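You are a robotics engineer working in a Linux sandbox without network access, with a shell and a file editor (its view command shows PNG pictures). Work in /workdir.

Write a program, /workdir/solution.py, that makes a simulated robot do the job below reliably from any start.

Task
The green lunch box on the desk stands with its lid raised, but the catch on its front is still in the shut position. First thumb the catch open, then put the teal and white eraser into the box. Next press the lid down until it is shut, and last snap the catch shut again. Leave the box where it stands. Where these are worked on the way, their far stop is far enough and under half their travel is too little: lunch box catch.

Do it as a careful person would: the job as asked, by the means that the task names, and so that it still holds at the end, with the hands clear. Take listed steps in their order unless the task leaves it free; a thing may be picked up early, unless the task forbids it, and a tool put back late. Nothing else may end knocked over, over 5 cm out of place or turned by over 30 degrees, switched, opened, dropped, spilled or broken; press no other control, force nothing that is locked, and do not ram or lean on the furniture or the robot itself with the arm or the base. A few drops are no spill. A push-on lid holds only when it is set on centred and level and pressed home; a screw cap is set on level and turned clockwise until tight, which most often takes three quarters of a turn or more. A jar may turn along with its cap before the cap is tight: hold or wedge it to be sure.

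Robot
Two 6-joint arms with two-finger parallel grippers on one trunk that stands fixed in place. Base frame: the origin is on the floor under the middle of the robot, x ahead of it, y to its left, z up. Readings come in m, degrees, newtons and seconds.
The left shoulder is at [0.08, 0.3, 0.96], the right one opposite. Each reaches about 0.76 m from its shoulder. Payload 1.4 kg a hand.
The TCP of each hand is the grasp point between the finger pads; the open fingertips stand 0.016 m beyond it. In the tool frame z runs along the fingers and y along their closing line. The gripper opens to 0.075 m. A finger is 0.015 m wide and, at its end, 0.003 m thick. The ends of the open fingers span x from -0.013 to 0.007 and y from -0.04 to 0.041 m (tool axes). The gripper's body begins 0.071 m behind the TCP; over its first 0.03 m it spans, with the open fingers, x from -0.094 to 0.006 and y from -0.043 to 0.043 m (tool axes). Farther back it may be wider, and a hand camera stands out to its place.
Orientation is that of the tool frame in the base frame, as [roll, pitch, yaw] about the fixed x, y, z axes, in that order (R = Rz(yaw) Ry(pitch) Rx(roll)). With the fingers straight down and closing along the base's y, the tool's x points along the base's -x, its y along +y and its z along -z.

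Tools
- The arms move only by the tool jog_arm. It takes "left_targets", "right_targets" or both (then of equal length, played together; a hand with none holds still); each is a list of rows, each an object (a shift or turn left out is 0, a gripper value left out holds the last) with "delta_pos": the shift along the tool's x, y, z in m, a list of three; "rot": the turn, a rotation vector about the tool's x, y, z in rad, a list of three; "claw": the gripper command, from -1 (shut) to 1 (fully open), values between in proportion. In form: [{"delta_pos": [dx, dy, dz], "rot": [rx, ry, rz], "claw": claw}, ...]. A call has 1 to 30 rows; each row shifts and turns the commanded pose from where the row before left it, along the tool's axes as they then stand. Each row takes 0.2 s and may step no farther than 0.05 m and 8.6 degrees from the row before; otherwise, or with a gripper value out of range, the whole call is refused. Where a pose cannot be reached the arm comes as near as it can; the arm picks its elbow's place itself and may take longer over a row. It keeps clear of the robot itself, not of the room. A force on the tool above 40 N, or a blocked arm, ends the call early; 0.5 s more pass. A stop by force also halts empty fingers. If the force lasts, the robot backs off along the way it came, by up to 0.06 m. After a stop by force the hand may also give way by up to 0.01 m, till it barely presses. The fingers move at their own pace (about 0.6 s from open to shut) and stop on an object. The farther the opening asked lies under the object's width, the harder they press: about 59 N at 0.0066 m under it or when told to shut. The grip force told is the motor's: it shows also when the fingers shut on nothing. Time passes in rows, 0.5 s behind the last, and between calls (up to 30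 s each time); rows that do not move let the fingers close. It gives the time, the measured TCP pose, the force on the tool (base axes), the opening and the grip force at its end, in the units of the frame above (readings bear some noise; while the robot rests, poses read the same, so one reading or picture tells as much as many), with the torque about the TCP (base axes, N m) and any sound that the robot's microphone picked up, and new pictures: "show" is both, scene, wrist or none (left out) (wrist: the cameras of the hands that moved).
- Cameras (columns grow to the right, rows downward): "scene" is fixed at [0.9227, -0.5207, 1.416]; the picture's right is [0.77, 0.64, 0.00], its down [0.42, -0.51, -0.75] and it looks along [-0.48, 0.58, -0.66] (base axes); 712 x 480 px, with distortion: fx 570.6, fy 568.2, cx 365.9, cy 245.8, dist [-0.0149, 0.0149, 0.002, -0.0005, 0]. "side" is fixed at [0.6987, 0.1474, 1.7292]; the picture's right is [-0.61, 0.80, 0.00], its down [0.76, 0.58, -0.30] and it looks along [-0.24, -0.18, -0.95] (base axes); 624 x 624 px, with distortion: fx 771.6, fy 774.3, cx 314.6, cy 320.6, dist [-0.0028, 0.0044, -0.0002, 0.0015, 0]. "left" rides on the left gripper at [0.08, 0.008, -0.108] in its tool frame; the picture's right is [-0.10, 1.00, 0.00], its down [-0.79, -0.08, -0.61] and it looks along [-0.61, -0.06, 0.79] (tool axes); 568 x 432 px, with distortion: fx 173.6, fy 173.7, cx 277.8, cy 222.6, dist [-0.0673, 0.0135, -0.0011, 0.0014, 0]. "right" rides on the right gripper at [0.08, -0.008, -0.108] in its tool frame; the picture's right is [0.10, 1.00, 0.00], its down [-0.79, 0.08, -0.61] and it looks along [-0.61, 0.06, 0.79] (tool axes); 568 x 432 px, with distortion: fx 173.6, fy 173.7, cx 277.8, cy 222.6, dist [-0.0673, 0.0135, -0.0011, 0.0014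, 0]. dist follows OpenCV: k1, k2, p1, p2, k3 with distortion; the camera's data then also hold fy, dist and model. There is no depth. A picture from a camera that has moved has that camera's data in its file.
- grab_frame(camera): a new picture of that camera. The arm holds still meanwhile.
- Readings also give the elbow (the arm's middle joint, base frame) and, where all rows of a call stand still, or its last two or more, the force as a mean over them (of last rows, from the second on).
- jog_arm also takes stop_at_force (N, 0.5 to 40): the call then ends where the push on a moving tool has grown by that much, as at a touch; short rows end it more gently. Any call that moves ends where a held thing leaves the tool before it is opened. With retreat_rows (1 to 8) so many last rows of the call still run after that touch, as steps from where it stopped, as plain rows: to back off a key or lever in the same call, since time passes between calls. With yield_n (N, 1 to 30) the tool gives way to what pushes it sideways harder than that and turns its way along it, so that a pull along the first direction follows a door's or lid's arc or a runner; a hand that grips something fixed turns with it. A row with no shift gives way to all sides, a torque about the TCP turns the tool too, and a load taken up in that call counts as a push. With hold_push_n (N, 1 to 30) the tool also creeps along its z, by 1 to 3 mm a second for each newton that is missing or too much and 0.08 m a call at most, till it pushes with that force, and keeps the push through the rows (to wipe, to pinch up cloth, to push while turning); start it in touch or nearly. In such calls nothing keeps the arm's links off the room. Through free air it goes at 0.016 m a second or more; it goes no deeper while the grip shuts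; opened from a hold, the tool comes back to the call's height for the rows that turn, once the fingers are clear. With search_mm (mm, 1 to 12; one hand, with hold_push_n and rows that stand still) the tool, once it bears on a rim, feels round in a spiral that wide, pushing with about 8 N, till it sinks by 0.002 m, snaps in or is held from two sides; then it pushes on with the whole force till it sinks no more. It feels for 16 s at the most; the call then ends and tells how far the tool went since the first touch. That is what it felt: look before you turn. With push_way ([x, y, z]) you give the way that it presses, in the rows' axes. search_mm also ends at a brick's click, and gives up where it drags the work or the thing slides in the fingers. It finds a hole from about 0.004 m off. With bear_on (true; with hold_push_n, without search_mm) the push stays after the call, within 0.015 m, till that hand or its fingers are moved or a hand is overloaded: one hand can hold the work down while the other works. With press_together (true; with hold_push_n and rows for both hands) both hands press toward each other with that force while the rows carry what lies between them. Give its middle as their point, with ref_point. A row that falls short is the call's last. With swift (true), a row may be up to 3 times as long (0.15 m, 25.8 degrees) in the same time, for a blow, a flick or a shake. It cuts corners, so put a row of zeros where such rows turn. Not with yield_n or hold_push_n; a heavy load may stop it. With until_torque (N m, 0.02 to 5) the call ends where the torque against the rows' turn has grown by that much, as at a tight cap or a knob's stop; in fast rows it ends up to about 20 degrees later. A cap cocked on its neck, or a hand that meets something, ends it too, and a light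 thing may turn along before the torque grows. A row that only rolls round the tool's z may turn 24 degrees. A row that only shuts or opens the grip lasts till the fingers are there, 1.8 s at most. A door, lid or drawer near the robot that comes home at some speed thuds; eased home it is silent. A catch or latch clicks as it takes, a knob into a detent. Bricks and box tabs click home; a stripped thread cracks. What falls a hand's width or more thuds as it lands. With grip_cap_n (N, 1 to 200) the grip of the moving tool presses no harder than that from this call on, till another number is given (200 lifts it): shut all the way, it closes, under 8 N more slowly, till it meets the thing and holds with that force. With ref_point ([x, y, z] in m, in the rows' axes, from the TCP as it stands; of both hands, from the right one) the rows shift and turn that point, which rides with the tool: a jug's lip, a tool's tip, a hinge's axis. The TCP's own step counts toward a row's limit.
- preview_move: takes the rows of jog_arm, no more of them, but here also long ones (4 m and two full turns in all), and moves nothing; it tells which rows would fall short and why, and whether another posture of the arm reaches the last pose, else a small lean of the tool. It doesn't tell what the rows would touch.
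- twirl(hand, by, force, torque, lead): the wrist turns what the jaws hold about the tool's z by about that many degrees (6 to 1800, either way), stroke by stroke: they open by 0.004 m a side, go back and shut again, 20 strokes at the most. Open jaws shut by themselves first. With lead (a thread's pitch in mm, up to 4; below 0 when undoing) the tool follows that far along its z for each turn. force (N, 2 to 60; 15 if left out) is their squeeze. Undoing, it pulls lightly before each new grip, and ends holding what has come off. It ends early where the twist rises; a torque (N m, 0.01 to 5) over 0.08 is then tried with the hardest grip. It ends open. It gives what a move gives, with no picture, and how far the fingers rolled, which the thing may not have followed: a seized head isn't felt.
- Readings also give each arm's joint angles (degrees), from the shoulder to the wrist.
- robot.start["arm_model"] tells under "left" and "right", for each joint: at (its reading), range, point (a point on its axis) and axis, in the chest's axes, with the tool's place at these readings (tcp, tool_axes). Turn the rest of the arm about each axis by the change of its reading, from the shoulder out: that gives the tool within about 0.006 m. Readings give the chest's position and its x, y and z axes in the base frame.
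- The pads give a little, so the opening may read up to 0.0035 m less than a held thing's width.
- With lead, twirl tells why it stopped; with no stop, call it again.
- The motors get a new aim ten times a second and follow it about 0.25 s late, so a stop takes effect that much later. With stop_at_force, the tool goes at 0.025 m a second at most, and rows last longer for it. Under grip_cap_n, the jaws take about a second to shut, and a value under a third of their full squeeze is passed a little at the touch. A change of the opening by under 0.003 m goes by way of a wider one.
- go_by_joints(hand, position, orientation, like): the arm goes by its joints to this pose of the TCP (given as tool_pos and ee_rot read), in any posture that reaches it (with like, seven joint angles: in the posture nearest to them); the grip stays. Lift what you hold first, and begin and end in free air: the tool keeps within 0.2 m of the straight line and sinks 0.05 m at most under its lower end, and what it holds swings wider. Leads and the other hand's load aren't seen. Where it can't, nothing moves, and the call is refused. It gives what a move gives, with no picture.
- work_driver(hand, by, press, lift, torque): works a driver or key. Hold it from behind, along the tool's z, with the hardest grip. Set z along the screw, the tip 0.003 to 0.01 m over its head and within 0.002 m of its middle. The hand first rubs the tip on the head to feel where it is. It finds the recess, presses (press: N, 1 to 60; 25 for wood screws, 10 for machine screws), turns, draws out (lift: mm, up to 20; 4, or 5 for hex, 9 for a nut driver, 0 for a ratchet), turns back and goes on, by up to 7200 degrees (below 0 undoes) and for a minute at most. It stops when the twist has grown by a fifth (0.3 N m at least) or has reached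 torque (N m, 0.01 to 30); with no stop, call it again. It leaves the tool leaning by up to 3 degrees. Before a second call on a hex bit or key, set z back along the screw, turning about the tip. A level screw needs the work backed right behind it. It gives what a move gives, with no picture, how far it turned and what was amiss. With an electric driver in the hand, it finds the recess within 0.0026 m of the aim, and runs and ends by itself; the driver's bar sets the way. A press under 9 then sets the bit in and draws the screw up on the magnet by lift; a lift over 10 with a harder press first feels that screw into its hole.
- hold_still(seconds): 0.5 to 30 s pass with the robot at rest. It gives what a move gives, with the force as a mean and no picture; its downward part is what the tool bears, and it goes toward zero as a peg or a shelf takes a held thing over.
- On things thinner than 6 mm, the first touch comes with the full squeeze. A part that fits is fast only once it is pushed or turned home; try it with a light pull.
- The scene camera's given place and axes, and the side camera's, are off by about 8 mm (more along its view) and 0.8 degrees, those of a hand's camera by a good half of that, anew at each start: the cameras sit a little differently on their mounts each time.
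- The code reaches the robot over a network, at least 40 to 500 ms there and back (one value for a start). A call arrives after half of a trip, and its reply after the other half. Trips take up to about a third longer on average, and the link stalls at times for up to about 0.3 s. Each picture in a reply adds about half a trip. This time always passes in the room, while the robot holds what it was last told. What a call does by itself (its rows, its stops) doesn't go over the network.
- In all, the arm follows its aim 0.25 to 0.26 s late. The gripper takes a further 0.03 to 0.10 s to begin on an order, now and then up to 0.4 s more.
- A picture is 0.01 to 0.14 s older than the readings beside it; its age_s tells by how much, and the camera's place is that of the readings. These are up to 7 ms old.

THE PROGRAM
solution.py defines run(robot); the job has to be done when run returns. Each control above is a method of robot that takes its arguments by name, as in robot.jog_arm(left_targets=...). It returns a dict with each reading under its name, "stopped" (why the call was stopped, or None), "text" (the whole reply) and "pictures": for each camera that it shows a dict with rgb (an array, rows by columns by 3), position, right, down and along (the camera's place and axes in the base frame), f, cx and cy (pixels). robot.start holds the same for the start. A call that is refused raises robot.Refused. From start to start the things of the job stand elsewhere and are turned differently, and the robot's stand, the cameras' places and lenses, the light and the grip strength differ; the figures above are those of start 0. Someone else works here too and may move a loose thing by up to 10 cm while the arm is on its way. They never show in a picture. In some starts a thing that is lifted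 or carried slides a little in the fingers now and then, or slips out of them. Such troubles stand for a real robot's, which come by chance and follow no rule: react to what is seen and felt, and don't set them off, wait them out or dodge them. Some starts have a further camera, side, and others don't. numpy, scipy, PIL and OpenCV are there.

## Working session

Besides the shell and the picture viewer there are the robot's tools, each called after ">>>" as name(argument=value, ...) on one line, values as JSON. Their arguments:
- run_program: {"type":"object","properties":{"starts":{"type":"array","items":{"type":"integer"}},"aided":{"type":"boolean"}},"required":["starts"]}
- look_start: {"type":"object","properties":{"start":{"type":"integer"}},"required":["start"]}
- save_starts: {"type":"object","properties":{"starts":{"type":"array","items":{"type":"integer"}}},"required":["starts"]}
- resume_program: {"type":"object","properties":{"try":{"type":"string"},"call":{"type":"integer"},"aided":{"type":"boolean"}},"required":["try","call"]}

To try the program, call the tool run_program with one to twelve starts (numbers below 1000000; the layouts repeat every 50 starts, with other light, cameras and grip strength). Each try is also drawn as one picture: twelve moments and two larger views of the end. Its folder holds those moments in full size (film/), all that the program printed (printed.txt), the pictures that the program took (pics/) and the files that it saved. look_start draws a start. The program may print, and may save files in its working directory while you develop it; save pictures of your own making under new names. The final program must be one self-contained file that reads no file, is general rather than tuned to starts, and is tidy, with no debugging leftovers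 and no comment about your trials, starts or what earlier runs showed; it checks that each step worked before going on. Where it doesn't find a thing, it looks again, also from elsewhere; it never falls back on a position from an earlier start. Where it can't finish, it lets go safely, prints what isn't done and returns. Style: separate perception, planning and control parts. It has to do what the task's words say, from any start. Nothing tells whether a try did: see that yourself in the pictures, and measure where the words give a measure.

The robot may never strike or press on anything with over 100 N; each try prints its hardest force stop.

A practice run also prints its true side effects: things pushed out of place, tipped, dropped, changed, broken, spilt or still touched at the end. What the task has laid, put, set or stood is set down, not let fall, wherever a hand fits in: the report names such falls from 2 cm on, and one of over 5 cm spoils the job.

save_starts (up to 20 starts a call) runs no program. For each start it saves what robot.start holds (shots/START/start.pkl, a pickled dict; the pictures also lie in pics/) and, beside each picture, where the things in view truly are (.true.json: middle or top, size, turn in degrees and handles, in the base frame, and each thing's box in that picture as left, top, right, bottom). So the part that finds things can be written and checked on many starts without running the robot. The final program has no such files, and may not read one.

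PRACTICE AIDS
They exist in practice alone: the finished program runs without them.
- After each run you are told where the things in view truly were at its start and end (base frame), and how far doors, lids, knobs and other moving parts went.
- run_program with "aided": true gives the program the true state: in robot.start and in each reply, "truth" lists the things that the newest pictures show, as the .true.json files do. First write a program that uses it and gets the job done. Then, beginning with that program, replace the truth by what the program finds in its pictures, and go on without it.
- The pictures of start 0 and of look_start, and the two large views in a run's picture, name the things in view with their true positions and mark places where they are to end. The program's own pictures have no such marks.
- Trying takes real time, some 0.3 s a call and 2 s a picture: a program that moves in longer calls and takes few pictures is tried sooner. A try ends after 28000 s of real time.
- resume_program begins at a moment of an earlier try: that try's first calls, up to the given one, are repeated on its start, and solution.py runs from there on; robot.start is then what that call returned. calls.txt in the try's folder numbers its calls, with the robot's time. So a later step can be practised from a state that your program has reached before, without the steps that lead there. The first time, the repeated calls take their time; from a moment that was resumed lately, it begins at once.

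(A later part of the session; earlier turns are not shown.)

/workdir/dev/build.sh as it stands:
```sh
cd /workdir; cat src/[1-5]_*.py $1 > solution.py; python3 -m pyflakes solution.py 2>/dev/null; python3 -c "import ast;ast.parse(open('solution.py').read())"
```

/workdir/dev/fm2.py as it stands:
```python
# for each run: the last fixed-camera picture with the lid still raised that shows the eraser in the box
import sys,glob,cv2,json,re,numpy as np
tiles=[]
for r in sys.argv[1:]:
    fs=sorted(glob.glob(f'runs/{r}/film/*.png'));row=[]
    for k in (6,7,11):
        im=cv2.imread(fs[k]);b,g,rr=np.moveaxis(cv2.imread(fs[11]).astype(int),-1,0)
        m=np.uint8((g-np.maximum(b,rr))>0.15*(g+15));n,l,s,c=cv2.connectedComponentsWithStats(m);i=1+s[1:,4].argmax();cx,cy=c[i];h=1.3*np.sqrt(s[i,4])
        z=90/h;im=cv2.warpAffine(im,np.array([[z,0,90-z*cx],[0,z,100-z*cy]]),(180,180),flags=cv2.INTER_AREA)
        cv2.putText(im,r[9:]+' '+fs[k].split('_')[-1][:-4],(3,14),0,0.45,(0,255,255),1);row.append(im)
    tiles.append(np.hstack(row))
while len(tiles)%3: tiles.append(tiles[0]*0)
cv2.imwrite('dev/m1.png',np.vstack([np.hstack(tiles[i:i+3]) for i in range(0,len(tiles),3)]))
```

>>> run_program(starts=[736,738,740,742,711,715,700,702,728,748,737,721], aided=false)

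```text
start 736: the program ran to its end; ended at 345 s after 151 calls; force stops 0; side effects: none; picture: runs/049_start736/film.png
truly, at the start (base frame, m): lunch box catch middle [0.433, -0.185, 0.807], turned to 0.0 degrees (shut 0.0, open 80.0); eraser middle [0.592, 0.023, 0.766], turned 103.0 degrees; lunch box middle [0.511, -0.176, 0.781], turned -83.0 degrees; lunch box lid middle [0.584, -0.167, 0.881], turned to 75.0 degrees (shut 0.0, open 105.0); rear wheel middle [0.659, 0.36, 0.766], turned to 0.0 degrees (shut 0.0, open 360.0); toy car middle [0.666, 0.34, 0.773], turned -70.0 degrees; front wheel middle [0.673, 0.32, 0.766], turned to 0.0 degrees (shut 0.0, open 360.0); coin middle [0.7, 0.2, 0.761], turned -90.0 degrees; tumbler middle [0.73, -0.32, 0.806], turned -90.0 degrees; letter block middle [0.776, 0.3, 0.777], turned -102.0 degrees; coin middle [0.78, 0.2, 0.761], turned -90.0 degrees; notebook middle [0.741, -0.1, 0.766], turned -86.0 degrees; baseball cap middle [0.757, 0.487, 0.811], turned -65.0 degrees; pencil middle [0.726, 0.04, 0.764], turned -8.0 degrees; sponge middle [0.72, -0.56, 0.778]; coin middle [0.79, 0.145, 0.761], turned -90.0 degrees
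truly, at the end (base frame, m): lunch box catch middle [0.432, -0.185, 0.807], turned to 0.0 degrees (shut 0.0, open 80.0); lunch box middle [0.51, -0.176, 0.781], turned -84.0 degrees; lunch box lid middle [0.508, -0.177, 0.827], turned to -0.0 degrees (shut 0.0, open 105.0); rear wheel middle [0.659, 0.36, 0.766], turned to 0.0 degrees (shut 0.0, open 360.0); toy car middle [0.666, 0.34, 0.773], turned -70.0 degrees; front wheel middle [0.673, 0.32, 0.766], turned to 0.0 degrees (shut 0.0, open 360.0); tumbler middle [0.73, -0.32, 0.806], turned -90.0 degrees; coin middle [0.7, 0.2, 0.761], turned -90.0 degrees
truly, parts that move: lunch box catch turns from 0 (shut) to 80 (open) degrees: 0 at the start, 0 to 80 on the way, 0 at the end; lunch box lid turns from 0 (shut) to 105 (open) degrees: 75 at the start, -0 to 105 on the way, -0 at the end; rear wheel turns from 0 (shut) to 360 (open) degrees: 0 at the start, 0 to 0 on the way, 0 at the end; front wheel turns from 0 (shut) to 360 (open) degrees: 0 at the start, 0 to 0 on the way, 0 at the end
Done: the eraser is in the lunch box, and lid and catch are shut.

start 738: the program ran to its end; ended at 365 s after 154 calls; force stops 0; side effects: none; picture: runs/049_start738/film.png
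truly, at the start (base frame, m): lunch box catch middle [0.437, -0.109, 0.807], turned to 0.0 degrees (shut 0.0, open 80.0); eraser middle [0.616, 0.203, 0.766], turned 122.0 degrees; lunch box middle [0.515, -0.109, 0.781], turned -90.0 degrees; lunch box lid middle [0.589, -0.109, 0.881], turned to 75.0 degrees (shut 0.0, open 105.0); coin middle [0.65, 0.25, 0.761], turned -90.0 degrees; tumbler middle [0.68, -0.27, 0.806], turned -90.0 degrees; toy car middle [0.7, 0.39, 0.773], turned -70.0 degrees; rear wheel middle [0.693, 0.41, 0.766], turned to 0.0 degrees (shut 0.0, open 360.0); front wheel middle [0.707, 0.37, 0.766], turned to 0.0 degrees (shut 0.0, open 360.0); coin middle [0.73, 0.25, 0.761], turned -90.0 degrees; sponge middle [0.67, -0.51, 0.778]; coin middle [0.74, 0.195, 0.761], turned -90.0 degrees; water bottle middle [0.78, -0.37, 0.866], turned -90.0 degrees; lid middle [0.78, -0.37, 0.97], turned -90.0 degrees; letter block middle [0.81, 0.35, 0.777], turned -102.0 degrees; pencil middle [0.76, 0.09, 0.764], turned -8.0 degrees
truly, at the end (base frame, m): lunch box catch middle [0.435, -0.111, 0.807], turned to 0.0 degrees (shut 0.0, open 80.0); lunch box middle [0.513, -0.111, 0.781], turned -90.0 degrees; lunch box lid middle [0.511, -0.111, 0.827], turned to -0.0 degrees (shut 0.0, open 105.0); coin middle [0.65, 0.25, 0.761], turned -90.0 degrees; tumbler middle [0.68, -0.27, 0.806], turned -90.0 degrees; rear wheel middle [0.693, 0.41, 0.766], turned to 0.0 degrees (shut 0.0, open 360.0); toy car middle [0.7, 0.39, 0.773], turned -70.0 degrees; sponge middle [0.67, -0.51, 0.778]; front wheel middle [0.707, 0.37, 0.766], turned to 0.0 degrees (shut 0.0, open 360.0)
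truly, parts that move: lunch box catch turns from 0 (shut) to 80 (open) degrees: 0 at the start, 0 to 80 on the way, 0 at the end; lunch box lid turns from 0 (shut) to 105 (open) degrees: 75 at the start, -0 to 105 on the way, -0 at the end; rear wheel turns from 0 (shut) to 360 (open) degrees: 0 at the start, 0 to 0 on the way, 0 at the end; front wheel turns from 0 (shut) to 360 (open) degrees: 0 at the start, 0 to 0 on the way, 0 at the end
Done: the eraser is in the lunch box, and lid and catch are shut.

start 740: the program ran to its end; ended at 344 s after 160 calls; force stops 0; side effects: none; picture: runs/049_start740/film.png
truly, at the start (base frame, m): lunch box catch middle [0.416, -0.137, 0.807], turned to 0.0 degrees (shut 0.0, open 80.0); eraser middle [0.582, 0.04, 0.766], turned 108.0 degrees; lunch box middle [0.494, -0.127, 0.781], turned -83.0 degrees; lunch box lid middle [0.567, -0.118, 0.881], turned to 75.0 degrees (shut 0.0, open 105.0); coin middle [0.65, 0.3, 0.761], turned -90.0 degrees; toy car middle [0.65, 0.405, 0.773], turned -70.0 degrees; front wheel middle [0.657, 0.385, 0.766], turned to 0.0 degrees (shut 0.0, open 360.0); rear wheel middle [0.643, 0.425, 0.766], turned to 0.0 degrees (shut 0.0, open 360.0); tumbler middle [0.68, -0.22, 0.806], turned -90.0 degrees; sponge middle [0.67, -0.46, 0.778]; coin middle [0.73, 0.3, 0.761], turned -90.0 degrees; coin middle [0.74, 0.245, 0.761], turned -90.0 degrees; letter block middle [0.76, 0.365, 0.777], turned -102.0 degrees; pencil middle [0.71, 0.105, 0.764], turned -8.0 degrees; water bottle middle [0.78, -0.32, 0.866], turned -90.0 degrees; lid middle [0.78, -0.32, 0.97], turned -90.0 degrees
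truly, at the end (base frame, m): lunch box catch middle [0.415, -0.143, 0.807], turned to 0.0 degrees (shut 0.0, open 80.0); lunch box middle [0.493, -0.131, 0.781], turned -82.0 degrees; lunch box lid middle [0.49, -0.131, 0.827], turned to -0.0 degrees (shut 0.0, open 105.0); toy car middle [0.65, 0.405, 0.773], turned -70.0 degrees; coin middle [0.65, 0.3, 0.761], turned -90.0 degrees; front wheel middle [0.657, 0.385, 0.766], turned to 0.0 degrees (shut 0.0, open 360.0); sponge middle [0.67, -0.46, 0.778]; tumbler middle [0.68, -0.22, 0.806], turned -90.0 degrees; coin middle [0.73, 0.3, 0.761], turned -90.0 degrees
truly, parts that move: lunch box catch turns from 0 (shut) to 80 (open) degrees: 0 at the start, 0 to 80 on the way, 0 at the end; lunch box lid turns from 0 (shut) to 105 (open) degrees: 75 at the start, -0 to 105 on the way, -0 at the end; front wheel turns from 0 (shut) to 360 (open) degrees: 0 at the start, 0 to 0 on the way, 0 at the end; rear wheel turns from 0 (shut) to 360 (open) degrees: 0 at the start, 0 to 0 on the way, 0 at the end
Done: the eraser is in the lunch box, and lid and catch are shut.

start 742: the program ran to its end; ended at 373 s after 154 calls; force stops 0; side effects: none; picture: runs/049_start742/film.png
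truly, at the start (base frame, m): lunch box catch middle [0.475, -0.15, 0.807], turned to 0.0 degrees (shut 0.0, open 80.0); eraser middle [0.519, 0.147, 0.766], turned 31.0 degrees; lunch box middle [0.553, -0.15, 0.781], turned -90.0 degrees; lunch box lid middle [0.627, -0.15, 0.881], turned to 75.0 degrees (shut 0.0, open 105.0); rear wheel middle [0.696, 0.36, 0.766], turned to 0.0 degrees (shut 0.0, open 360.0); toy car middle [0.703, 0.34, 0.773], turned -70.0 degrees; front wheel middle [0.71, 0.32, 0.766], turned to 0.0 degrees (shut 0.0, open 360.0); coin middle [0.75, 0.2, 0.761], turned -90.0 degrees; tumbler middle [0.78, -0.32, 0.806], turned -90.0 degrees; letter block middle [0.813, 0.3, 0.777], turned -102.0 degrees; notebook middle [0.778, -0.1, 0.766], turned -86.0 degrees
truly, at the end (base frame, m): lunch box catch middle [0.474, -0.15, 0.807], turned to 0.0 degrees (shut 0.0, open 80.0); lunch box middle [0.552, -0.151, 0.781], turned -91.0 degrees; lunch box lid middle [0.55, -0.151, 0.827], turned to -0.0 degrees (shut 0.0, open 105.0); rear wheel middle [0.696, 0.36, 0.766], turned to 0.0 degrees (shut 0.0, open 360.0); toy car middle [0.703, 0.34, 0.773], turned -70.0 degrees; front wheel middle [0.71, 0.32, 0.766], turned to 0.0 degrees (shut 0.0, open 360.0)
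truly, parts that move: lunch box catch turns from 0 (shut) to 80 (open) degrees: 0 at the start, 0 to 80 on the way, 0 at the end; lunch box lid turns from 0 (shut) to 105 (open) degrees: 75 at the start, -0 to 105 on the way, -0 at the end; rear wheel turns from 0 (shut) to 360 (open) degrees: 0 at the start, 0 to 0 on the way, 0 at the end; front wheel turns from 0 (shut) to 360 (open) degrees: 0 at the start, 0 to 0 on the way, 0 at the end
Done: the eraser is in the lunch box, and lid and catch are shut.

start 711: the program ran to its end; ended at 453 s after 194 calls; force stops 0; side effects: none; picture: runs/049_start711/film.png
truly, at the start (base frame, m): lunch box catch middle [0.493, -0.216, 0.807], turned to 0.0 degrees (shut 0.0, open 80.0); eraser middle [0.567, 0.143, 0.766], turned -171.0 degrees; lunch box middle [0.571, -0.215, 0.781], turned -90.0 degrees; lunch box lid middle [0.645, -0.214, 0.881], turned to 75.0 degrees (shut 0.0, open 105.0); rear wheel middle [0.743, 0.317, 0.766], turned to 0.0 degrees (shut 0.0, open 360.0); toy car middle [0.75, 0.297, 0.773], turned -70.0 degrees; front wheel middle [0.757, 0.277, 0.766], turned to 0.0 degrees (shut 0.0, open 360.0); coin middle [0.75, 0.2, 0.761], turned -90.0 degrees; tumbler middle [0.78, -0.32, 0.806], turned -90.0 degrees
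truly, at the end (base frame, m): lunch box catch middle [0.493, -0.216, 0.807], turned to 0.0 degrees (shut 0.0, open 80.0); lunch box middle [0.571, -0.215, 0.781], turned -90.0 degrees; lunch box lid middle [0.568, -0.215, 0.827], turned to -0.0 degrees (shut 0.0, open 105.0)
truly, parts that move: lunch box catch turns from 0 (shut) to 80 (open) degrees: 0 at the start, 0 to 80 on the way, 0 at the end; lunch box lid turns from 0 (shut) to 105 (open) degrees: 75 at the start, -0 to 105 on the way, -0 at the end; rear wheel turns from 0 (shut) to 360 (open) degrees: 0 at the start, 0 to 0 on the way, 0 at the end; front wheel turns from 0 (shut) to 360 (open) degrees: 0 at the start, 0 to 0 on the way, 0 at the end
Done: the eraser is in the lunch box, and lid and catch are shut.

start 715: the program ran to its end; ended at 367 s after 159 calls; force stops 0; side effects: none; picture: runs/049_start715/film.png
truly, at the start (base frame, m): lunch box catch middle [0.448, -0.145, 0.807], turned to 0.0 degrees (shut 0.0, open 80.0); eraser middle [0.658, 0.154, 0.766], turned -133.0 degrees; lunch box middle [0.526, -0.14, 0.781], turned -87.0 degrees; lunch box lid middle [0.6, -0.136, 0.881], turned to 75.0 degrees (shut 0.0, open 105.0); toy car middle [0.691, 0.39, 0.773], turned -70.0 degrees; rear wheel middle [0.684, 0.41, 0.766], turned to 0.0 degrees (shut 0.0, open 360.0); front wheel middle [0.698, 0.37, 0.766], turned to 0.0 degrees (shut 0.0, open 360.0); coin middle [0.75, 0.25, 0.761], turned -90.0 degrees; tumbler middle [0.78, -0.27, 0.806], turned -90.0 degrees; letter block middle [0.801, 0.35, 0.777], turned -102.0 degrees; pencil middle [0.751, 0.09, 0.764], turned -8.0 degrees; sponge middle [0.77, -0.51, 0.778]
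truly, at the end (base frame, m): lunch box catch middle [0.454, -0.147, 0.807], turned to 0.0 degrees (shut 0.0, open 80.0); lunch box middle [0.532, -0.142, 0.781], turned -86.0 degrees; lunch box lid middle [0.529, -0.142, 0.827], turned to -0.0 degrees (shut 0.0, open 105.0); rear wheel middle [0.684, 0.41, 0.766], turned to 0.0 degrees (shut 0.0, open 360.0); toy car middle [0.691, 0.39, 0.773], turned -70.0 degrees; front wheel middle [0.698, 0.37, 0.766], turned to 0.0 degrees (shut 0.0, open 360.0)
truly, parts that move: lunch box catch turns from 0 (shut) to 80 (open) degrees: 0 at the start, 0 to 80 on the way, 0 at the end; lunch box lid turns from 0 (shut) to 105 (open) degrees: 75 at the start, -0 to 105 on the way, -0 at the end; rear wheel turns from 0 (shut) to 360 (open) degrees: 0 at the start, 0 to 0 on the way, 0 at the end; front wheel turns from 0 (shut) to 360 (open) degrees: 0 at the start, 0 to 0 on the way, 0 at the end
Done: the eraser is in the lunch box, and lid and catch are shut.

start 700: the program ran to its end; ended at 380 s after 162 calls; force stops 0; side effects: none; picture: runs/049_start700/film.png
truly, at the start (base frame, m): lunch box catch middle [0.582, -0.099, 0.807], turned to 0.0 degrees (shut 0.0, open 80.0); eraser middle [0.593, 0.167, 0.766], turned 87.0 degrees; lunch box middle [0.659, -0.086, 0.781], turned -80.0 degrees; lunch box lid middle [0.732, -0.073, 0.881], turned to 75.0 degrees (shut 0.0, open 105.0); coin middle [0.75, 0.25, 0.761], turned -90.0 degrees; tumbler middle [0.78, -0.27, 0.806], turned -90.0 degrees; sponge middle [0.77, -0.51, 0.778]; rear wheel middle [0.808, 0.41, 0.766], turned to 0.0 degrees (shut 0.0, open 360.0); toy car middle [0.815, 0.39, 0.773], turned -70.0 degrees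; front wheel middle [0.822, 0.37, 0.766], turned to 0.0 degrees (shut 0.0, open 360.0)
truly, at the end (base frame, m): lunch box catch middle [0.583, -0.098, 0.807], turned to 0.0 degrees (shut 0.0, open 80.0); lunch box middle [0.66, -0.085, 0.781], turned -80.0 degrees; lunch box lid middle [0.657, -0.086, 0.827], turned to -0.0 degrees (shut 0.0, open 105.0)
truly, parts that move: lunch box catch turns from 0 (shut) to 80 (open) degrees: 0 at the start, 0 to 80 on the way, 0 at the end; lunch box lid turns from 0 (shut) to 105 (open) degrees: 75 at the start, -0 to 105 on the way, -0 at the end; rear wheel turns from 0 (shut) to 360 (open) degrees: 0 at the start, 0 to 0 on the way, 0 at the end; front wheel turns from 0 (shut) to 360 (open) degrees: 0 at the start, 0 to 0 on the way, 0 at the end; radio volume knob turns from 0 (shut) to 270 (open) degrees: 0 at the start, 0 to 0 on the way, 0 at the end; right hutch drawer slides from 0 (shut) to 150 (open) mm: 0 at the start, 0 to 0 on the way, 0 at the end
Done: the eraser is in the lunch box, and lid and catch are shut.

start 702: the program ran to its end; ended at 369 s after 151 calls; force stops 0; side effects: none; picture: runs/049_start702/film.png
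truly, at the start (base frame, m): lunch box catch middle [0.387, -0.082, 0.807], turned to 0.0 degrees (shut 0.0, open 80.0); eraser middle [0.426, 0.156, 0.766], turned -120.0 degrees; lunch box middle [0.463, -0.062, 0.781], turned -75.0 degrees; lunch box lid middle [0.534, -0.043, 0.881], turned to 75.0 degrees (shut 0.0, open 105.0); coin middle [0.7, 0.3, 0.761], turned -90.0 degrees; front wheel middle [0.681, 0.42, 0.766], turned to 0.0 degrees (shut 0.0, open 360.0); toy car middle [0.674, 0.44, 0.773], turned -70.0 degrees; rear wheel middle [0.667, 0.46, 0.766], turned to 0.0 degrees (shut 0.0, open 360.0); tumbler middle [0.73, -0.22, 0.806], turned -90.0 degrees; sponge middle [0.72, -0.46, 0.778]; pencil middle [0.734, 0.14, 0.764], turned -8.0 degrees; coin middle [0.78, 0.3, 0.761], turned -90.0 degrees; coin middle [0.79, 0.245, 0.761], turned -90.0 degrees; water bottle middle [0.83, -0.32, 0.866], turned -90.0 degrees; lid middle [0.83, -0.32, 0.97], turned -90.0 degrees
truly, at the end (base frame, m): lunch box catch middle [0.386, -0.078, 0.807], turned to 0.0 degrees (shut 0.0, open 80.0); lunch box middle [0.461, -0.059, 0.781], turned -76.0 degrees; lunch box lid middle [0.459, -0.06, 0.827], turned to -0.0 degrees (shut 0.0, open 105.0); toy car middle [0.674, 0.44, 0.773], turned -70.0 degrees; rear wheel middle [0.667, 0.46, 0.766], turned to 0.0 degrees (shut 0.0, open 360.0); front wheel middle [0.681, 0.42, 0.766], turned to 0.0 degrees (shut 0.0, open 360.0); coin middle [0.7, 0.3, 0.761], turned -90.0 degrees; sponge middle [0.72, -0.46, 0.778]; tumbler middle [0.73, -0.22, 0.806], turned -90.0 degrees
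truly, parts that move: lunch box catch turns from 0 (shut) to 80 (open) degrees: 0 at the start, 0 to 80 on the way, 0 at the end; lunch box lid turns from 0 (shut) to 105 (open) degrees: 75 at the start, -0 to 105 on the way, -0 at the end; front wheel turns from 0 (shut) to 360 (open) degrees: 0 at the start, 0 to 0 on the way, 0 at the end; rear wheel turns from 0 (shut) to 360 (open) degrees: 0 at the start, 0 to 0 on the way, 0 at the end
Done: the eraser is in the lunch box, and lid and catch are shut.

start 728: the program ran to its end; ended at 405 s after 156 calls; force stops 0; side effects: none; picture: runs/049_start728/film.png
truly, at the start (base frame, m): lunch box catch middle [0.373, -0.147, 0.807], turned to 0.0 degrees (shut 0.0, open 80.0); eraser middle [0.508, 0.116, 0.766], turned 86.0 degrees; lunch box middle [0.45, -0.133, 0.781], turned -80.0 degrees; lunch box lid middle [0.523, -0.12, 0.881], turned to 75.0 degrees (shut 0.0, open 105.0); toy car middle [0.604, 0.39, 0.773], turned -70.0 degrees; front wheel middle [0.611, 0.37, 0.766], turned to 0.0 degrees (shut 0.0, open 360.0); rear wheel middle [0.597, 0.41, 0.766], turned to 0.0 degrees (shut 0.0, open 360.0); coin middle [0.65, 0.25, 0.761], turned -90.0 degrees; tumbler middle [0.68, -0.27, 0.806], turned -90.0 degrees; letter block middle [0.714, 0.35, 0.777], turned -102.0 degrees; sponge middle [0.67, -0.51, 0.778]; pencil middle [0.664, 0.09, 0.764], turned -8.0 degrees; coin middle [0.73, 0.25, 0.761], turned -90.0 degrees; coin middle [0.74, 0.195, 0.761], turned -90.0 degrees; water bottle middle [0.78, -0.37, 0.866], turned -90.0 degrees; notebook middle [0.679, -0.05, 0.766], turned -86.0 degrees
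truly, at the end (base frame, m): lunch box catch middle [0.375, -0.15, 0.807], turned to 0.0 degrees (shut 0.0, open 80.0); lunch box middle [0.452, -0.136, 0.781], turned -80.0 degrees; lunch box lid middle [0.449, -0.137, 0.827], turned to -0.0 degrees (shut 0.0, open 105.0); rear wheel middle [0.597, 0.41, 0.766], turned to 0.0 degrees (shut 0.0, open 360.0); toy car middle [0.604, 0.39, 0.773], turned -70.0 degrees; front wheel middle [0.611, 0.37, 0.766], turned to 0.0 degrees (shut 0.0, open 360.0); coin middle [0.65, 0.25, 0.761], turned -90.0 degrees; tumbler middle [0.68, -0.27, 0.806], turned -90.0 degrees; sponge middle [0.67, -0.51, 0.778]; letter block middle [0.714, 0.35, 0.777], turned -102.0 degrees; baseball cap middle [0.695, 0.537, 0.811], turned -65.0 degrees
truly, parts that move: lunch box catch turns from 0 (shut) to 80 (open) degrees: 0 at the start, 0 to 80 on the way, 0 at the end; lunch box lid turns from 0 (shut) to 105 (open) degrees: 75 at the start, -0 to 105 on the way, -0 at the end; front wheel turns from 0 (shut) to 360 (open) degrees: 0 at the start, 0 to 0 on the way, 0 at the end; rear wheel turns from 0 (shut) to 360 (open) degrees: 0 at the start, 0 to 0 on the way, 0 at the end
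Done: the eraser is in the lunch box, and lid and catch are shut.

start 748: the program ran to its end; ended at 348 s after 153 calls; force stops 0; side effects: none; picture: runs/049_start748/film.png
truly, at the start (base frame, m): lunch box catch middle [0.573, -0.039, 0.807], turned to 0.0 degrees (shut 0.0, open 80.0); eraser middle [0.569, 0.208, 0.766], turned 109.0 degrees; lunch box middle [0.65, -0.052, 0.781], turned -100.0 degrees; lunch box lid middle [0.723, -0.064, 0.881], turned to 75.0 degrees (shut 0.0, open 105.0); coin middle [0.75, 0.3, 0.761], turned -90.0 degrees; tumbler middle [0.78, -0.22, 0.806], turned -90.0 degrees; sponge middle [0.77, -0.46, 0.778]
truly, at the end (base frame, m): lunch box catch middle [0.567, -0.04, 0.807], turned to 0.0 degrees (shut 0.0, open 80.0); lunch box middle [0.644, -0.053, 0.781], turned -100.0 degrees; lunch box lid middle [0.642, -0.052, 0.827], turned to -0.0 degrees (shut 0.0, open 105.0)
truly, parts that move: lunch box catch turns from 0 (shut) to 80 (open) degrees: 0 at the start, 0 to 80 on the way, 0 at the end; lunch box lid turns from 0 (shut) to 105 (open) degrees: 75 at the start, -0 to 105 on the way, -0 at the end; front wheel turns from 0 (shut) to 360 (open) degrees: 0 at the start, 0 to 0 on the way, 0 at the end; rear wheel turns from 0 (shut) to 360 (open) degrees: 0 at the start, 0 to 0 on the way, 0 at the end; radio volume knob turns from 0 (shut) to 270 (open) degrees: 0 at the start, 0 to 0 on the way, 0 at the end; right hutch drawer slides from 0 (shut) to 150 (open) mm: 0 at the start, 0 to 0 on the way, 0 at the end; radio tuning knob turns from 0 (shut) to 270 (open) degrees: 0 at the start, 0 to 0 on the way, 0 at the end
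Done: the eraser is in the lunch box, and lid and catch are shut.

start 737: the program ran to its end; ended at 339 s after 149 calls; force stops 0; side effects: none; picture: runs/049_start737/film.png
truly, at the start (base frame, m): lunch box catch middle [0.4, -0.026, 0.807], turned to 0.0 degrees (shut 0.0, open 80.0); eraser middle [0.546, 0.122, 0.766], turned 177.0 degrees; lunch box middle [0.478, -0.033, 0.781], turned -95.0 degrees; lunch box lid middle [0.551, -0.04, 0.881], turned to 75.0 degrees (shut 0.0, open 105.0); front wheel middle [0.655, 0.42, 0.766], turned to 0.0 degrees (shut 0.0, open 360.0); toy car middle [0.648, 0.44, 0.773], turned -70.0 degrees; rear wheel middle [0.641, 0.46, 0.766], turned to 0.0 degrees (shut 0.0, open 360.0); coin middle [0.7, 0.3, 0.761], turned -90.0 degrees; tumbler middle [0.73, -0.22, 0.806], turned -90.0 degrees; pencil middle [0.708, 0.14, 0.764], turned -8.0 degrees; sponge middle [0.72, -0.46, 0.778]; letter block middle [0.758, 0.4, 0.777], turned -102.0 degrees; coin middle [0.78, 0.3, 0.761], turned -90.0 degrees; coin middle [0.79, 0.245, 0.761], turned -90.0 degrees; water bottle middle [0.83, -0.32, 0.866], turned -90.0 degrees; lid middle [0.83, -0.32, 0.97], turned -90.0 degrees
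truly, at the end (base frame, m): lunch box catch middle [0.4, -0.027, 0.807], turned to 0.0 degrees (shut 0.0, open 80.0); lunch box middle [0.478, -0.034, 0.781], turned -95.0 degrees; lunch box lid middle [0.475, -0.034, 0.827], turned to -0.0 degrees (shut 0.0, open 105.0); toy car middle [0.648, 0.44, 0.773], turned -70.0 degrees; rear wheel middle [0.641, 0.46, 0.766], turned to 0.0 degrees (shut 0.0, open 360.0); front wheel middle [0.655, 0.42, 0.766], turned to 0.0 degrees (shut 0.0, open 360.0); coin middle [0.7, 0.3, 0.761], turned -90.0 degrees; sponge middle [0.72, -0.46, 0.778]; tumbler middle [0.73, -0.22, 0.806], turned -90.0 degrees; letter block middle [0.758, 0.4, 0.777], turned -102.0 degrees
truly, parts that move: lunch box catch turns from 0 (shut) to 80 (open) degrees: 0 at the start, 0 to 80 on the way, 0 at the end; lunch box lid turns from 0 (shut) to 105 (open) degrees: 75 at the start, -0 to 105 on the way, -0 at the end; front wheel turns from 0 (shut) to 360 (open) degrees: 0 at the start, 0 to 0 on the way, 0 at the end; rear wheel turns from 0 (shut) to 360 (open) degrees: 0 at the start, 0 to 0 on the way, 0 at the end
Done: the eraser is in the lunch box, and lid and catch are shut.

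start 721: the program ran to its end; ended at 407 s after 156 calls; force stops 1, the hardest at 40 N; side effects: none; picture: runs/049_start721/film.png
truly, at the start (base frame, m): lunch box catch middle [0.501, -0.191, 0.807], turned to 0.0 degrees (shut 0.0, open 80.0); eraser middle [0.444, 0.042, 0.766], turned -118.0 degrees; lunch box middle [0.579, -0.189, 0.781], turned -89.0 degrees; lunch box lid middle [0.653, -0.187, 0.881], turned to 75.0 degrees (shut 0.0, open 105.0); coin middle [0.7, 0.2, 0.761], turned -90.0 degrees; tumbler middle [0.73, -0.32, 0.806], turned -90.0 degrees; rear wheel middle [0.743, 0.36, 0.766], turned to 0.0 degrees (shut 0.0, open 360.0); toy car middle [0.75, 0.34, 0.773], turned -70.0 degrees; front wheel middle [0.757, 0.32, 0.766], turned to 0.0 degrees (shut 0.0, open 360.0); coin middle [0.78, 0.2, 0.761], turned -90.0 degrees; sponge middle [0.72, -0.56, 0.778]; coin middle [0.79, 0.145, 0.761], turned -90.0 degrees
truly, at the end (base frame, m): lunch box catch middle [0.476, -0.192, 0.807], turned to 0.0 degrees (shut 0.0, open 80.0); lunch box middle [0.554, -0.191, 0.781], turned -89.0 degrees; lunch box lid middle [0.552, -0.191, 0.827], turned to -0.0 degrees (shut 0.0, open 105.0); tumbler middle [0.73, -0.32, 0.806], turned -90.0 degrees; coin middle [0.7, 0.2, 0.761], turned -90.0 degrees; rear wheel middle [0.743, 0.36, 0.766], turned to 0.0 degrees (shut 0.0, open 360.0); toy car middle [0.75, 0.34, 0.773], turned -70.0 degrees
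truly, parts that move: lunch box catch turns from 0 (shut) to 80 (open) degrees: 0 at the start, 0 to 80 on the way, 0 at the end; lunch box lid turns from 0 (shut) to 105 (open) degrees: 75 at the start, -0 to 105 on the way, -0 at the end; rear wheel turns from 0 (shut) to 360 (open) degrees: 0 at the start, 0 to 0 on the way, 0 at the end; front wheel turns from 0 (shut) to 360 (open) degrees: 0 at the start, 0 to 0 on the way, 0 at the end; right hutch drawer slides from 0 (shut) to 150 (open) mm: 0 at the start, 0 to 0 on the way, 0 at the end; radio volume knob turns from 0 (shut) to 270 (open) degrees: 0 at the start, 0 to 0 on the way, 0 at the end
Could not yet open the catch: stopped in row 3 (right hand): the force on the tool passed its limit at 40 N (the readings are from after the stop); the commanded pose is now the measured one.
Could not yet open the catch: the left arm fell short of its way.
Done: the eraser is in the lunch box, and lid and catch are shut.
```

View /workdir/runs/049_start721/film.png

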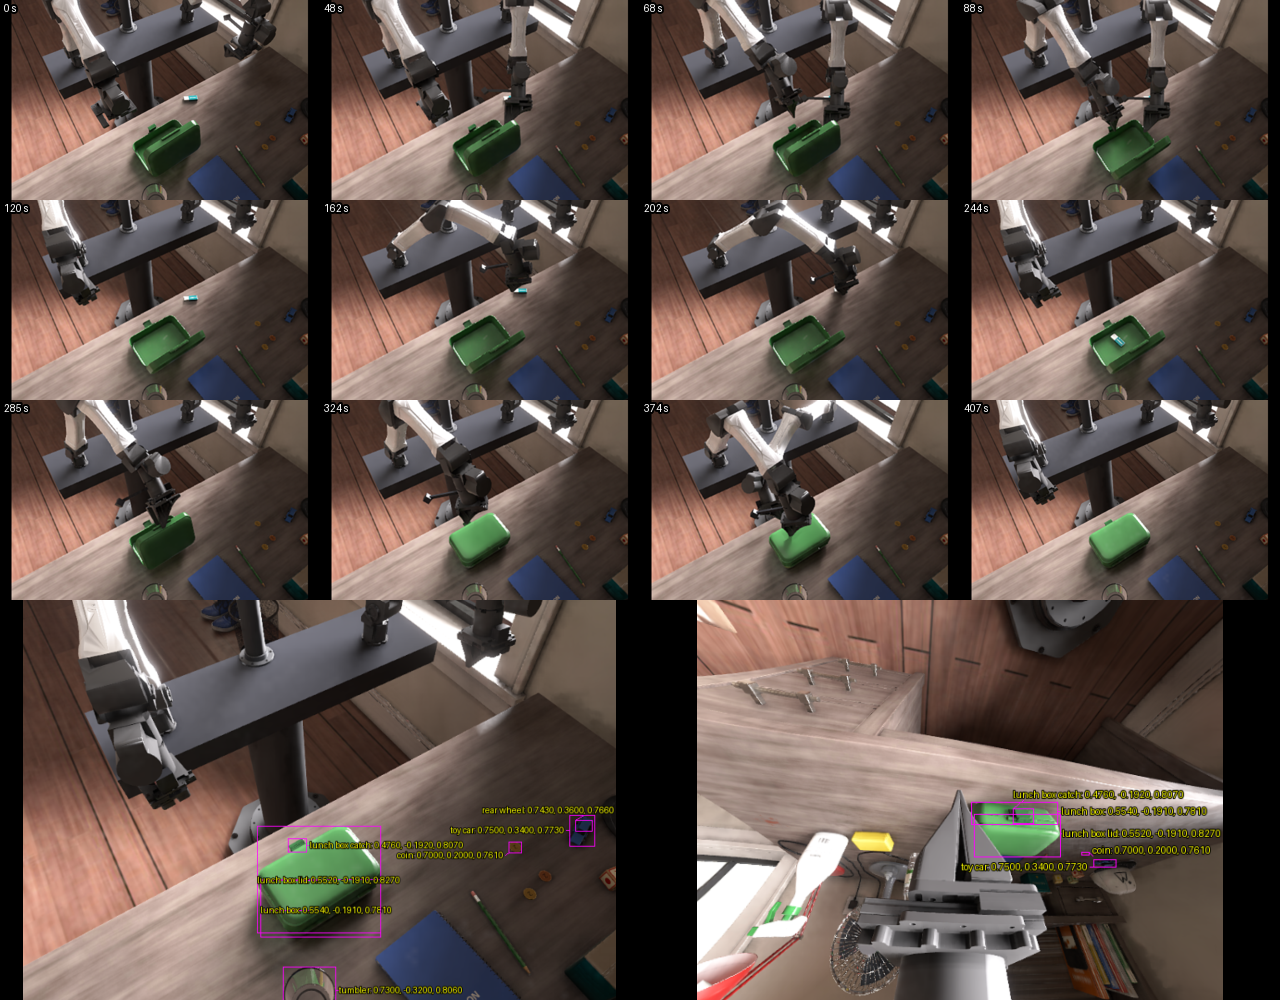

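```bash
cd /workdir && sed -n 1,70p runs/049_start721/calls.txt | tr '\n' ';'; ls runs/049_start721/pics | grep png | head -50 | tr '\n' ' '; python3 dev/fm2.py $(ls runs | grep ^049)
```

```text
1 1.5 s jog_arm;2 3.9 s jog_arm;3 6.3 s jog_arm;4 8.8 s jog_arm;5 12.5 s grab_frame;6 13.4 s grab_frame;7 14.2 s grab_frame;8 15.0 s grab_frame;9 39.1 s jog_arm;10 44.4 s jog_arm;11 47.3 s hold_still;12 47.8 s grab_frame;13 48.7 s grab_frame;14 49.4 s grab_frame;15 52.7 s jog_arm;16 54.4 s jog_arm;17 54.9 s grab_frame;18 57.7 s jog_arm;19 60.1 s jog_arm;20 62.2 s jog_arm;21 65.1 s jog_arm;22 68.2 s hold_still;23 68.7 s grab_frame;24 69.4 s grab_frame;25 70.2 s grab_frame;26 73.6 s jog_arm;27 75.6 s jog_arm;28 76.1 s grab_frame;29 78.5 s jog_arm;30 80.0 s jog_arm;31 82.0 s jog_arm;32 84.4 s jog_arm;33 86.1 s jog_arm;34 87.6 s jog_arm;35 89.5 s jog_arm;36 91.2 s jog_arm;37 92.3 s jog_arm;38 95.8 s jog_arm;39 98.5 s jog_arm;40 103.6 s jog_arm;41 106.7 s jog_arm;42 109.7 s hold_still;43 111.0 s go_by_joints;44 113.2 s jog_arm;45 119.4 s jog_arm;46 122.4 s hold_still;47 123.7 s go_by_joints;48 124.2 s grab_frame;49 125.0 s grab_frame;50 125.8 s grab_frame;51 126.6 s grab_frame;52 133.5 s grab_frame;53 134.2 s grab_frame;54 135.1 s grab_frame;55 135.8 s grab_frame;56 162.2 s jog_arm;57 165.1 s hold_still;58 165.7 s grab_frame;59 176.6 s jog_arm;60 179.6 s hold_still;61 180.1 s grab_frame;62 188.4 s jog_arm;63 188.9 s grab_frame;64 195.3 s jog_arm;65 196.8 s jog_arm;66 198.5 s jog_arm;67 201.3 s jog_arm;68 204.3 s jog_arm;69 207.1 s jog_arm;70 210.9 s jog_arm;000_left.png 000_right.png 000_scene.png 000_side.png 001_left.png 001_right.png 002_left.png 002_right.png 003_left.png 003_right.png 005_left.png 005_right.png 006_scene.png 007_side.png 008_left.png 009_right.png 015_left.png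 016_scene.png 017_side.png 021_left.png 029_right.png 030_scene.png 031_side.png 035_right.png 061_scene.png 062_side.png 063_left.png 064_right.png 065_left.png 067_right.png 068_scene.png 069_side.png 073_right.png 077_right.png 080_right.png 091_right.png 092_scene.png 093_side.png 102_right.png 106_left.png 107_right.png 108_scene.png 109_side.png 114_right.png 115_scene.png 116_side.png 119_right.png 123_right.png 124_scene.png 125_side.png 
```

View /workdir/dev/m1.png

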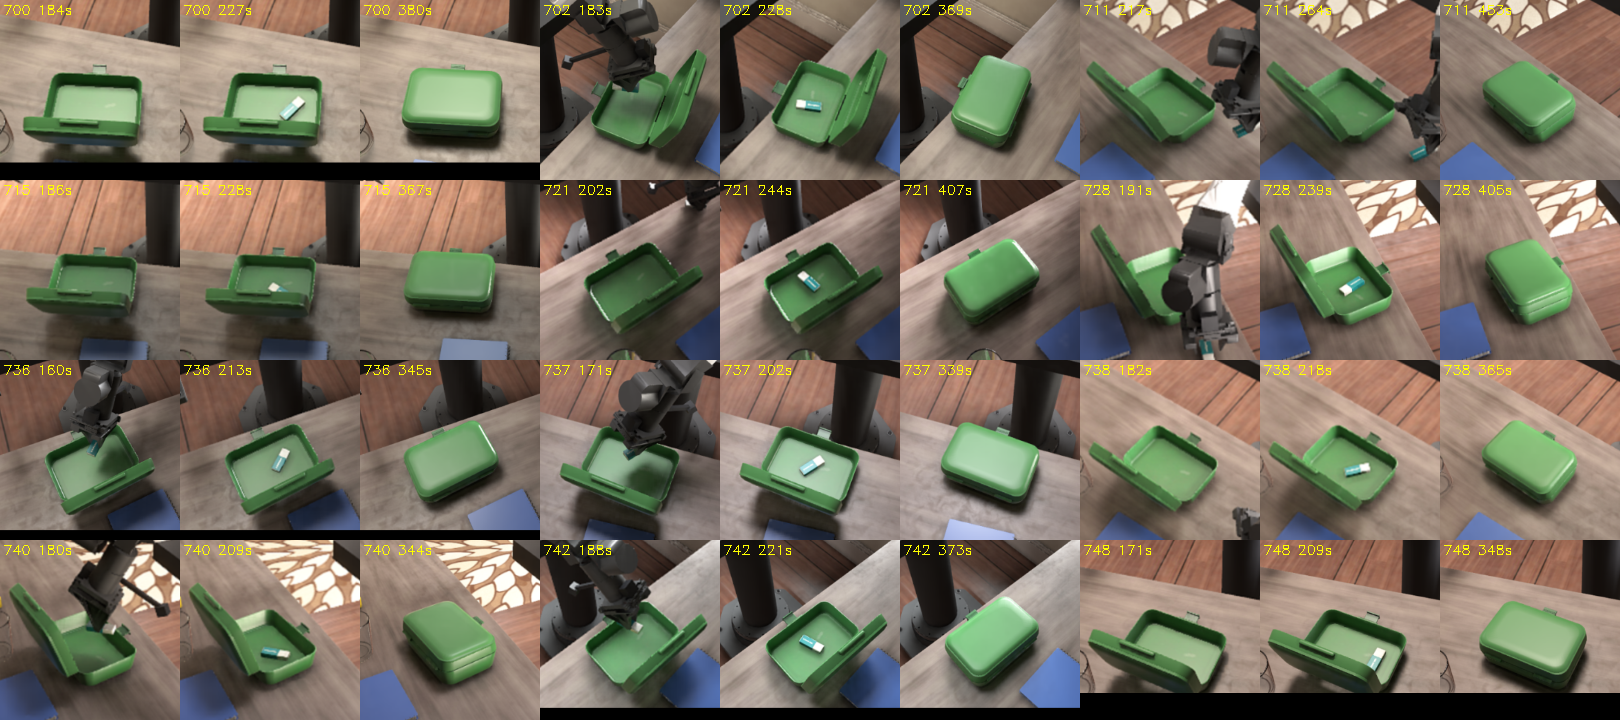

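```bash
cd /workdir && cat > /tmp/tail.py <<'E'

def run(robot):
    r=robot.start
    for k in ('time','left_tool_pos','left_ee_rot','left_wrist_force','right_tool_pos','right_ee_rot','right_wrist_force','right_ft_torque','stopped','heard'): print(k,r.get(k),end='; ')
    for c in ('scene','side','left','right'): robot.grab_frame(camera=c)
E
sh dev/build.sh /tmp/tail.py
```

```text
(no output)
```

>>> resume_program(try="049_start721", call=33, aided=true)

```text
start 721: the program ran to its end; ended at 87 s after 4 calls; force stops 0; side effects: lunch box is still touched; lunch box catch is still touched; picture: runs/050_start721/film.png
truly, at the start (base frame, m): lunch box catch middle [0.501, -0.191, 0.807], turned to 0.0 degrees (shut 0.0, open 80.0); eraser middle [0.444, 0.042, 0.766], turned -118.0 degrees; lunch box middle [0.579, -0.189, 0.781], turned -89.0 degrees; lunch box lid middle [0.653, -0.187, 0.881], turned to 75.0 degrees (shut 0.0, open 105.0); coin middle [0.7, 0.2, 0.761], turned -90.0 degrees; tumbler middle [0.73, -0.32, 0.806], turned -90.0 degrees; rear wheel middle [0.743, 0.36, 0.766], turned to 0.0 degrees (shut 0.0, open 360.0); toy car middle [0.75, 0.34, 0.773], turned -70.0 degrees; front wheel middle [0.757, 0.32, 0.766], turned to 0.0 degrees (shut 0.0, open 360.0); coin middle [0.78, 0.2, 0.761], turned -90.0 degrees; sponge middle [0.72, -0.56, 0.778]; coin middle [0.79, 0.145, 0.761], turned -90.0 degrees
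truly, at the end (base frame, m): lunch box catch middle [0.501, -0.191, 0.807], turned to 0.6 degrees (shut 0.0, open 80.0); eraser middle [0.444, 0.042, 0.766], turned -118.0 degrees; lunch box middle [0.579, -0.189, 0.781], turned -89.0 degrees; lunch box lid middle [0.691, -0.186, 0.87], turned to 105.0 degrees (shut 0.0, open 105.0); tumbler middle [0.73, -0.32, 0.806], turned -90.0 degrees; notebook middle [0.825, -0.1, 0.766], turned -86.0 degrees; pencil middle [0.81, 0.04, 0.764], turned -8.0 degrees; coin middle [0.7, 0.2, 0.761], turned -90.0 degrees; coin middle [0.79, 0.145, 0.761], turned -90.0 degrees; coin middle [0.78, 0.2, 0.761], turned -90.0 degrees; pen pot middle [0.87, -0.3, 0.809], turned -90.0 degrees; water bottle middle [0.83, -0.42, 0.866], turned -90.0 degrees; lid middle [0.83, -0.42, 0.97], turned -90.0 degrees; sponge middle [0.72, -0.56, 0.778]; money tin middle [0.96, 0.13, 0.805], turned -90.0 degrees; front wheel middle [0.757, 0.32, 0.766], turned to 0.0 degrees (shut 0.0, open 360.0)
truly, parts that move: lunch box catch turns from 0 (shut) to 80 (open) degrees: 0 at the start, 0 to 0.6 on the way, 0.6 at the end; lunch box lid turns from 0 (shut) to 105 (open) degrees: 75 at the start, 75 to 105 on the way, 105 at the end; rear wheel turns from 0 (shut) to 360 (open) degrees: 0 at the start, 0 to 0 on the way, 0 at the end; front wheel turns from 0 (shut) to 360 (open) degrees: 0 at the start, 0 to 0 on the way, 0 at the end
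time 83.7; left_tool_pos [0.5624, -0.0885, 0.8189]; left_ee_rot [-105.8, -0.7, -127.9]; left_wrist_force [0.3, 0.4, 5.1]; right_tool_pos [0.5144, -0.1934, 0.8122]; right_ee_rot [179.7, 40.7, -178.7]; right_wrist_force [4.2, 0.6, 1.5]; right_ft_torque [-0.01, -0.03, -0.01]; stopped None; heard None;
```

>>> resume_program(try="049_start721", call=34, aided=true)

```text
start 721: the program ran to its end; ended at 88 s after 4 calls; force stops 0; side effects: lunch box is still touched; lunch box catch is still touched; picture: runs/051_start721/film.png
truly, at the start (base frame, m): lunch box catch middle [0.501, -0.191, 0.807], turned to 0.0 degrees (shut 0.0, open 80.0); eraser middle [0.444, 0.042, 0.766], turned -118.0 degrees; lunch box middle [0.579, -0.189, 0.781], turned -89.0 degrees; lunch box lid middle [0.653, -0.187, 0.881], turned to 75.0 degrees (shut 0.0, open 105.0); coin middle [0.7, 0.2, 0.761], turned -90.0 degrees; tumbler middle [0.73, -0.32, 0.806], turned -90.0 degrees; rear wheel middle [0.743, 0.36, 0.766], turned to 0.0 degrees (shut 0.0, open 360.0); toy car middle [0.75, 0.34, 0.773], turned -70.0 degrees; front wheel middle [0.757, 0.32, 0.766], turned to 0.0 degrees (shut 0.0, open 360.0); coin middle [0.78, 0.2, 0.761], turned -90.0 degrees; sponge middle [0.72, -0.56, 0.778]; coin middle [0.79, 0.145, 0.761], turned -90.0 degrees
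truly, at the end (base frame, m): lunch box catch middle [0.5, -0.191, 0.807], turned to 1.0 degrees (shut 0.0, open 80.0); eraser middle [0.444, 0.042, 0.766], turned -118.0 degrees; lunch box middle [0.579, -0.189, 0.781], turned -89.0 degrees; lunch box lid middle [0.691, -0.186, 0.87], turned to 105.0 degrees (shut 0.0, open 105.0); tumbler middle [0.73, -0.32, 0.806], turned -90.0 degrees; notebook middle [0.825, -0.1, 0.766], turned -86.0 degrees; pencil middle [0.81, 0.04, 0.764], turned -8.0 degrees; coin middle [0.7, 0.2, 0.761], turned -90.0 degrees; coin middle [0.79, 0.145, 0.761], turned -90.0 degrees; coin middle [0.78, 0.2, 0.761], turned -90.0 degrees; pen pot middle [0.87, -0.3, 0.809], turned -90.0 degrees; water bottle middle [0.83, -0.42, 0.866], turned -90.0 degrees; lid middle [0.83, -0.42, 0.97], turned -90.0 degrees; sponge middle [0.72, -0.56, 0.778]; money tin middle [0.96, 0.13, 0.805], turned -90.0 degrees; front wheel middle [0.757, 0.32, 0.766], turned to 0.0 degrees (shut 0.0, open 360.0)
truly, parts that move: lunch box catch turns from 0 (shut) to 80 (open) degrees: 0 at the start, 0 to 1.1 on the way, 1 at the end; lunch box lid turns from 0 (shut) to 105 (open) degrees: 75 at the start, 75 to 105 on the way, 105 at the end; rear wheel turns from 0 (shut) to 360 (open) degrees: 0 at the start, 0 to 0 on the way, 0 at the end; front wheel turns from 0 (shut) to 360 (open) degrees: 0 at the start, 0 to 0 on the way, 0 at the end
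time 85.2; left_tool_pos [0.5624, -0.0885, 0.8189]; left_ee_rot [-105.8, -0.7, -128.0]; left_wrist_force [0.2, 0.4, 5.1]; right_tool_pos [0.5138, -0.1934, 0.8121]; right_ee_rot [179.8, 40.5, -178.7]; right_wrist_force [4.6, 0.2, 2.5]; right_ft_torque [-0.02, -0.02, 0.02]; stopped None; heard None;
```

>>> resume_program(try="049_start721", call=37, aided=true)

```text
start 721: the program ran to its end; ended at 93 s after 4 calls; force stops 0; side effects: lunch box is still touched; lunch box catch is still touched; picture: runs/052_start721/film.png
truly, at the start (base frame, m): lunch box catch middle [0.501, -0.191, 0.807], turned to 0.0 degrees (shut 0.0, open 80.0); eraser middle [0.444, 0.042, 0.766], turned -118.0 degrees; lunch box middle [0.579, -0.189, 0.781], turned -89.0 degrees; lunch box lid middle [0.653, -0.187, 0.881], turned to 75.0 degrees (shut 0.0, open 105.0); coin middle [0.7, 0.2, 0.761], turned -90.0 degrees; tumbler middle [0.73, -0.32, 0.806], turned -90.0 degrees; rear wheel middle [0.743, 0.36, 0.766], turned to 0.0 degrees (shut 0.0, open 360.0); toy car middle [0.75, 0.34, 0.773], turned -70.0 degrees; front wheel middle [0.757, 0.32, 0.766], turned to 0.0 degrees (shut 0.0, open 360.0); coin middle [0.78, 0.2, 0.761], turned -90.0 degrees; sponge middle [0.72, -0.56, 0.778]; coin middle [0.79, 0.145, 0.761], turned -90.0 degrees
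truly, at the end (base frame, m): lunch box catch middle [0.488, -0.191, 0.787], turned to 80.0 degrees (shut 0.0, open 80.0); eraser middle [0.444, 0.042, 0.766], turned -118.0 degrees; lunch box middle [0.578, -0.189, 0.781], turned -89.0 degrees; lunch box lid middle [0.69, -0.187, 0.87], turned to 105.0 degrees (shut 0.0, open 105.0); notebook middle [0.825, -0.1, 0.766], turned -86.0 degrees; pencil middle [0.81, 0.04, 0.764], turned -8.0 degrees; tumbler middle [0.73, -0.32, 0.806], turned -90.0 degrees; coin middle [0.7, 0.2, 0.761], turned -90.0 degrees; coin middle [0.79, 0.145, 0.761], turned -90.0 degrees; coin middle [0.78, 0.2, 0.761], turned -90.0 degrees; pen pot middle [0.87, -0.3, 0.809], turned -90.0 degrees; water bottle middle [0.83, -0.42, 0.866], turned -90.0 degrees; sponge middle [0.72, -0.56, 0.778]; lid middle [0.83, -0.42, 0.97], turned -90.0 degrees; money tin middle [0.96, 0.13, 0.805], turned -90.0 degrees; front wheel middle [0.757, 0.32, 0.766], turned to 0.0 degrees (shut 0.0, open 360.0)
truly, parts that move: lunch box catch turns from 0 (shut) to 80 (open) degrees: 0 at the start, 0 to 80 on the way, 80 at the end; lunch box lid turns from 0 (shut) to 105 (open) degrees: 75 at the start, 75 to 105 on the way, 105 at the end; rear wheel turns from 0 (shut) to 360 (open) degrees: 0 at the start, 0 to 0 on the way, 0 at the end; front wheel turns from 0 (shut) to 360 (open) degrees: 0 at the start, 0 to 0 on the way, 0 at the end
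time 89.7; left_tool_pos [0.5621, -0.0887, 0.8189]; left_ee_rot [-105.8, -0.7, -128.1]; left_wrist_force [0.3, 0.4, 5.0]; right_tool_pos [0.4879, -0.1985, 0.7935]; right_ee_rot [-178.6, 34.3, -177.3]; right_wrist_force [3.0, 0.5, 2.6]; right_ft_torque [-0.05, -0.13, -0.03]; stopped None; heard None;
```

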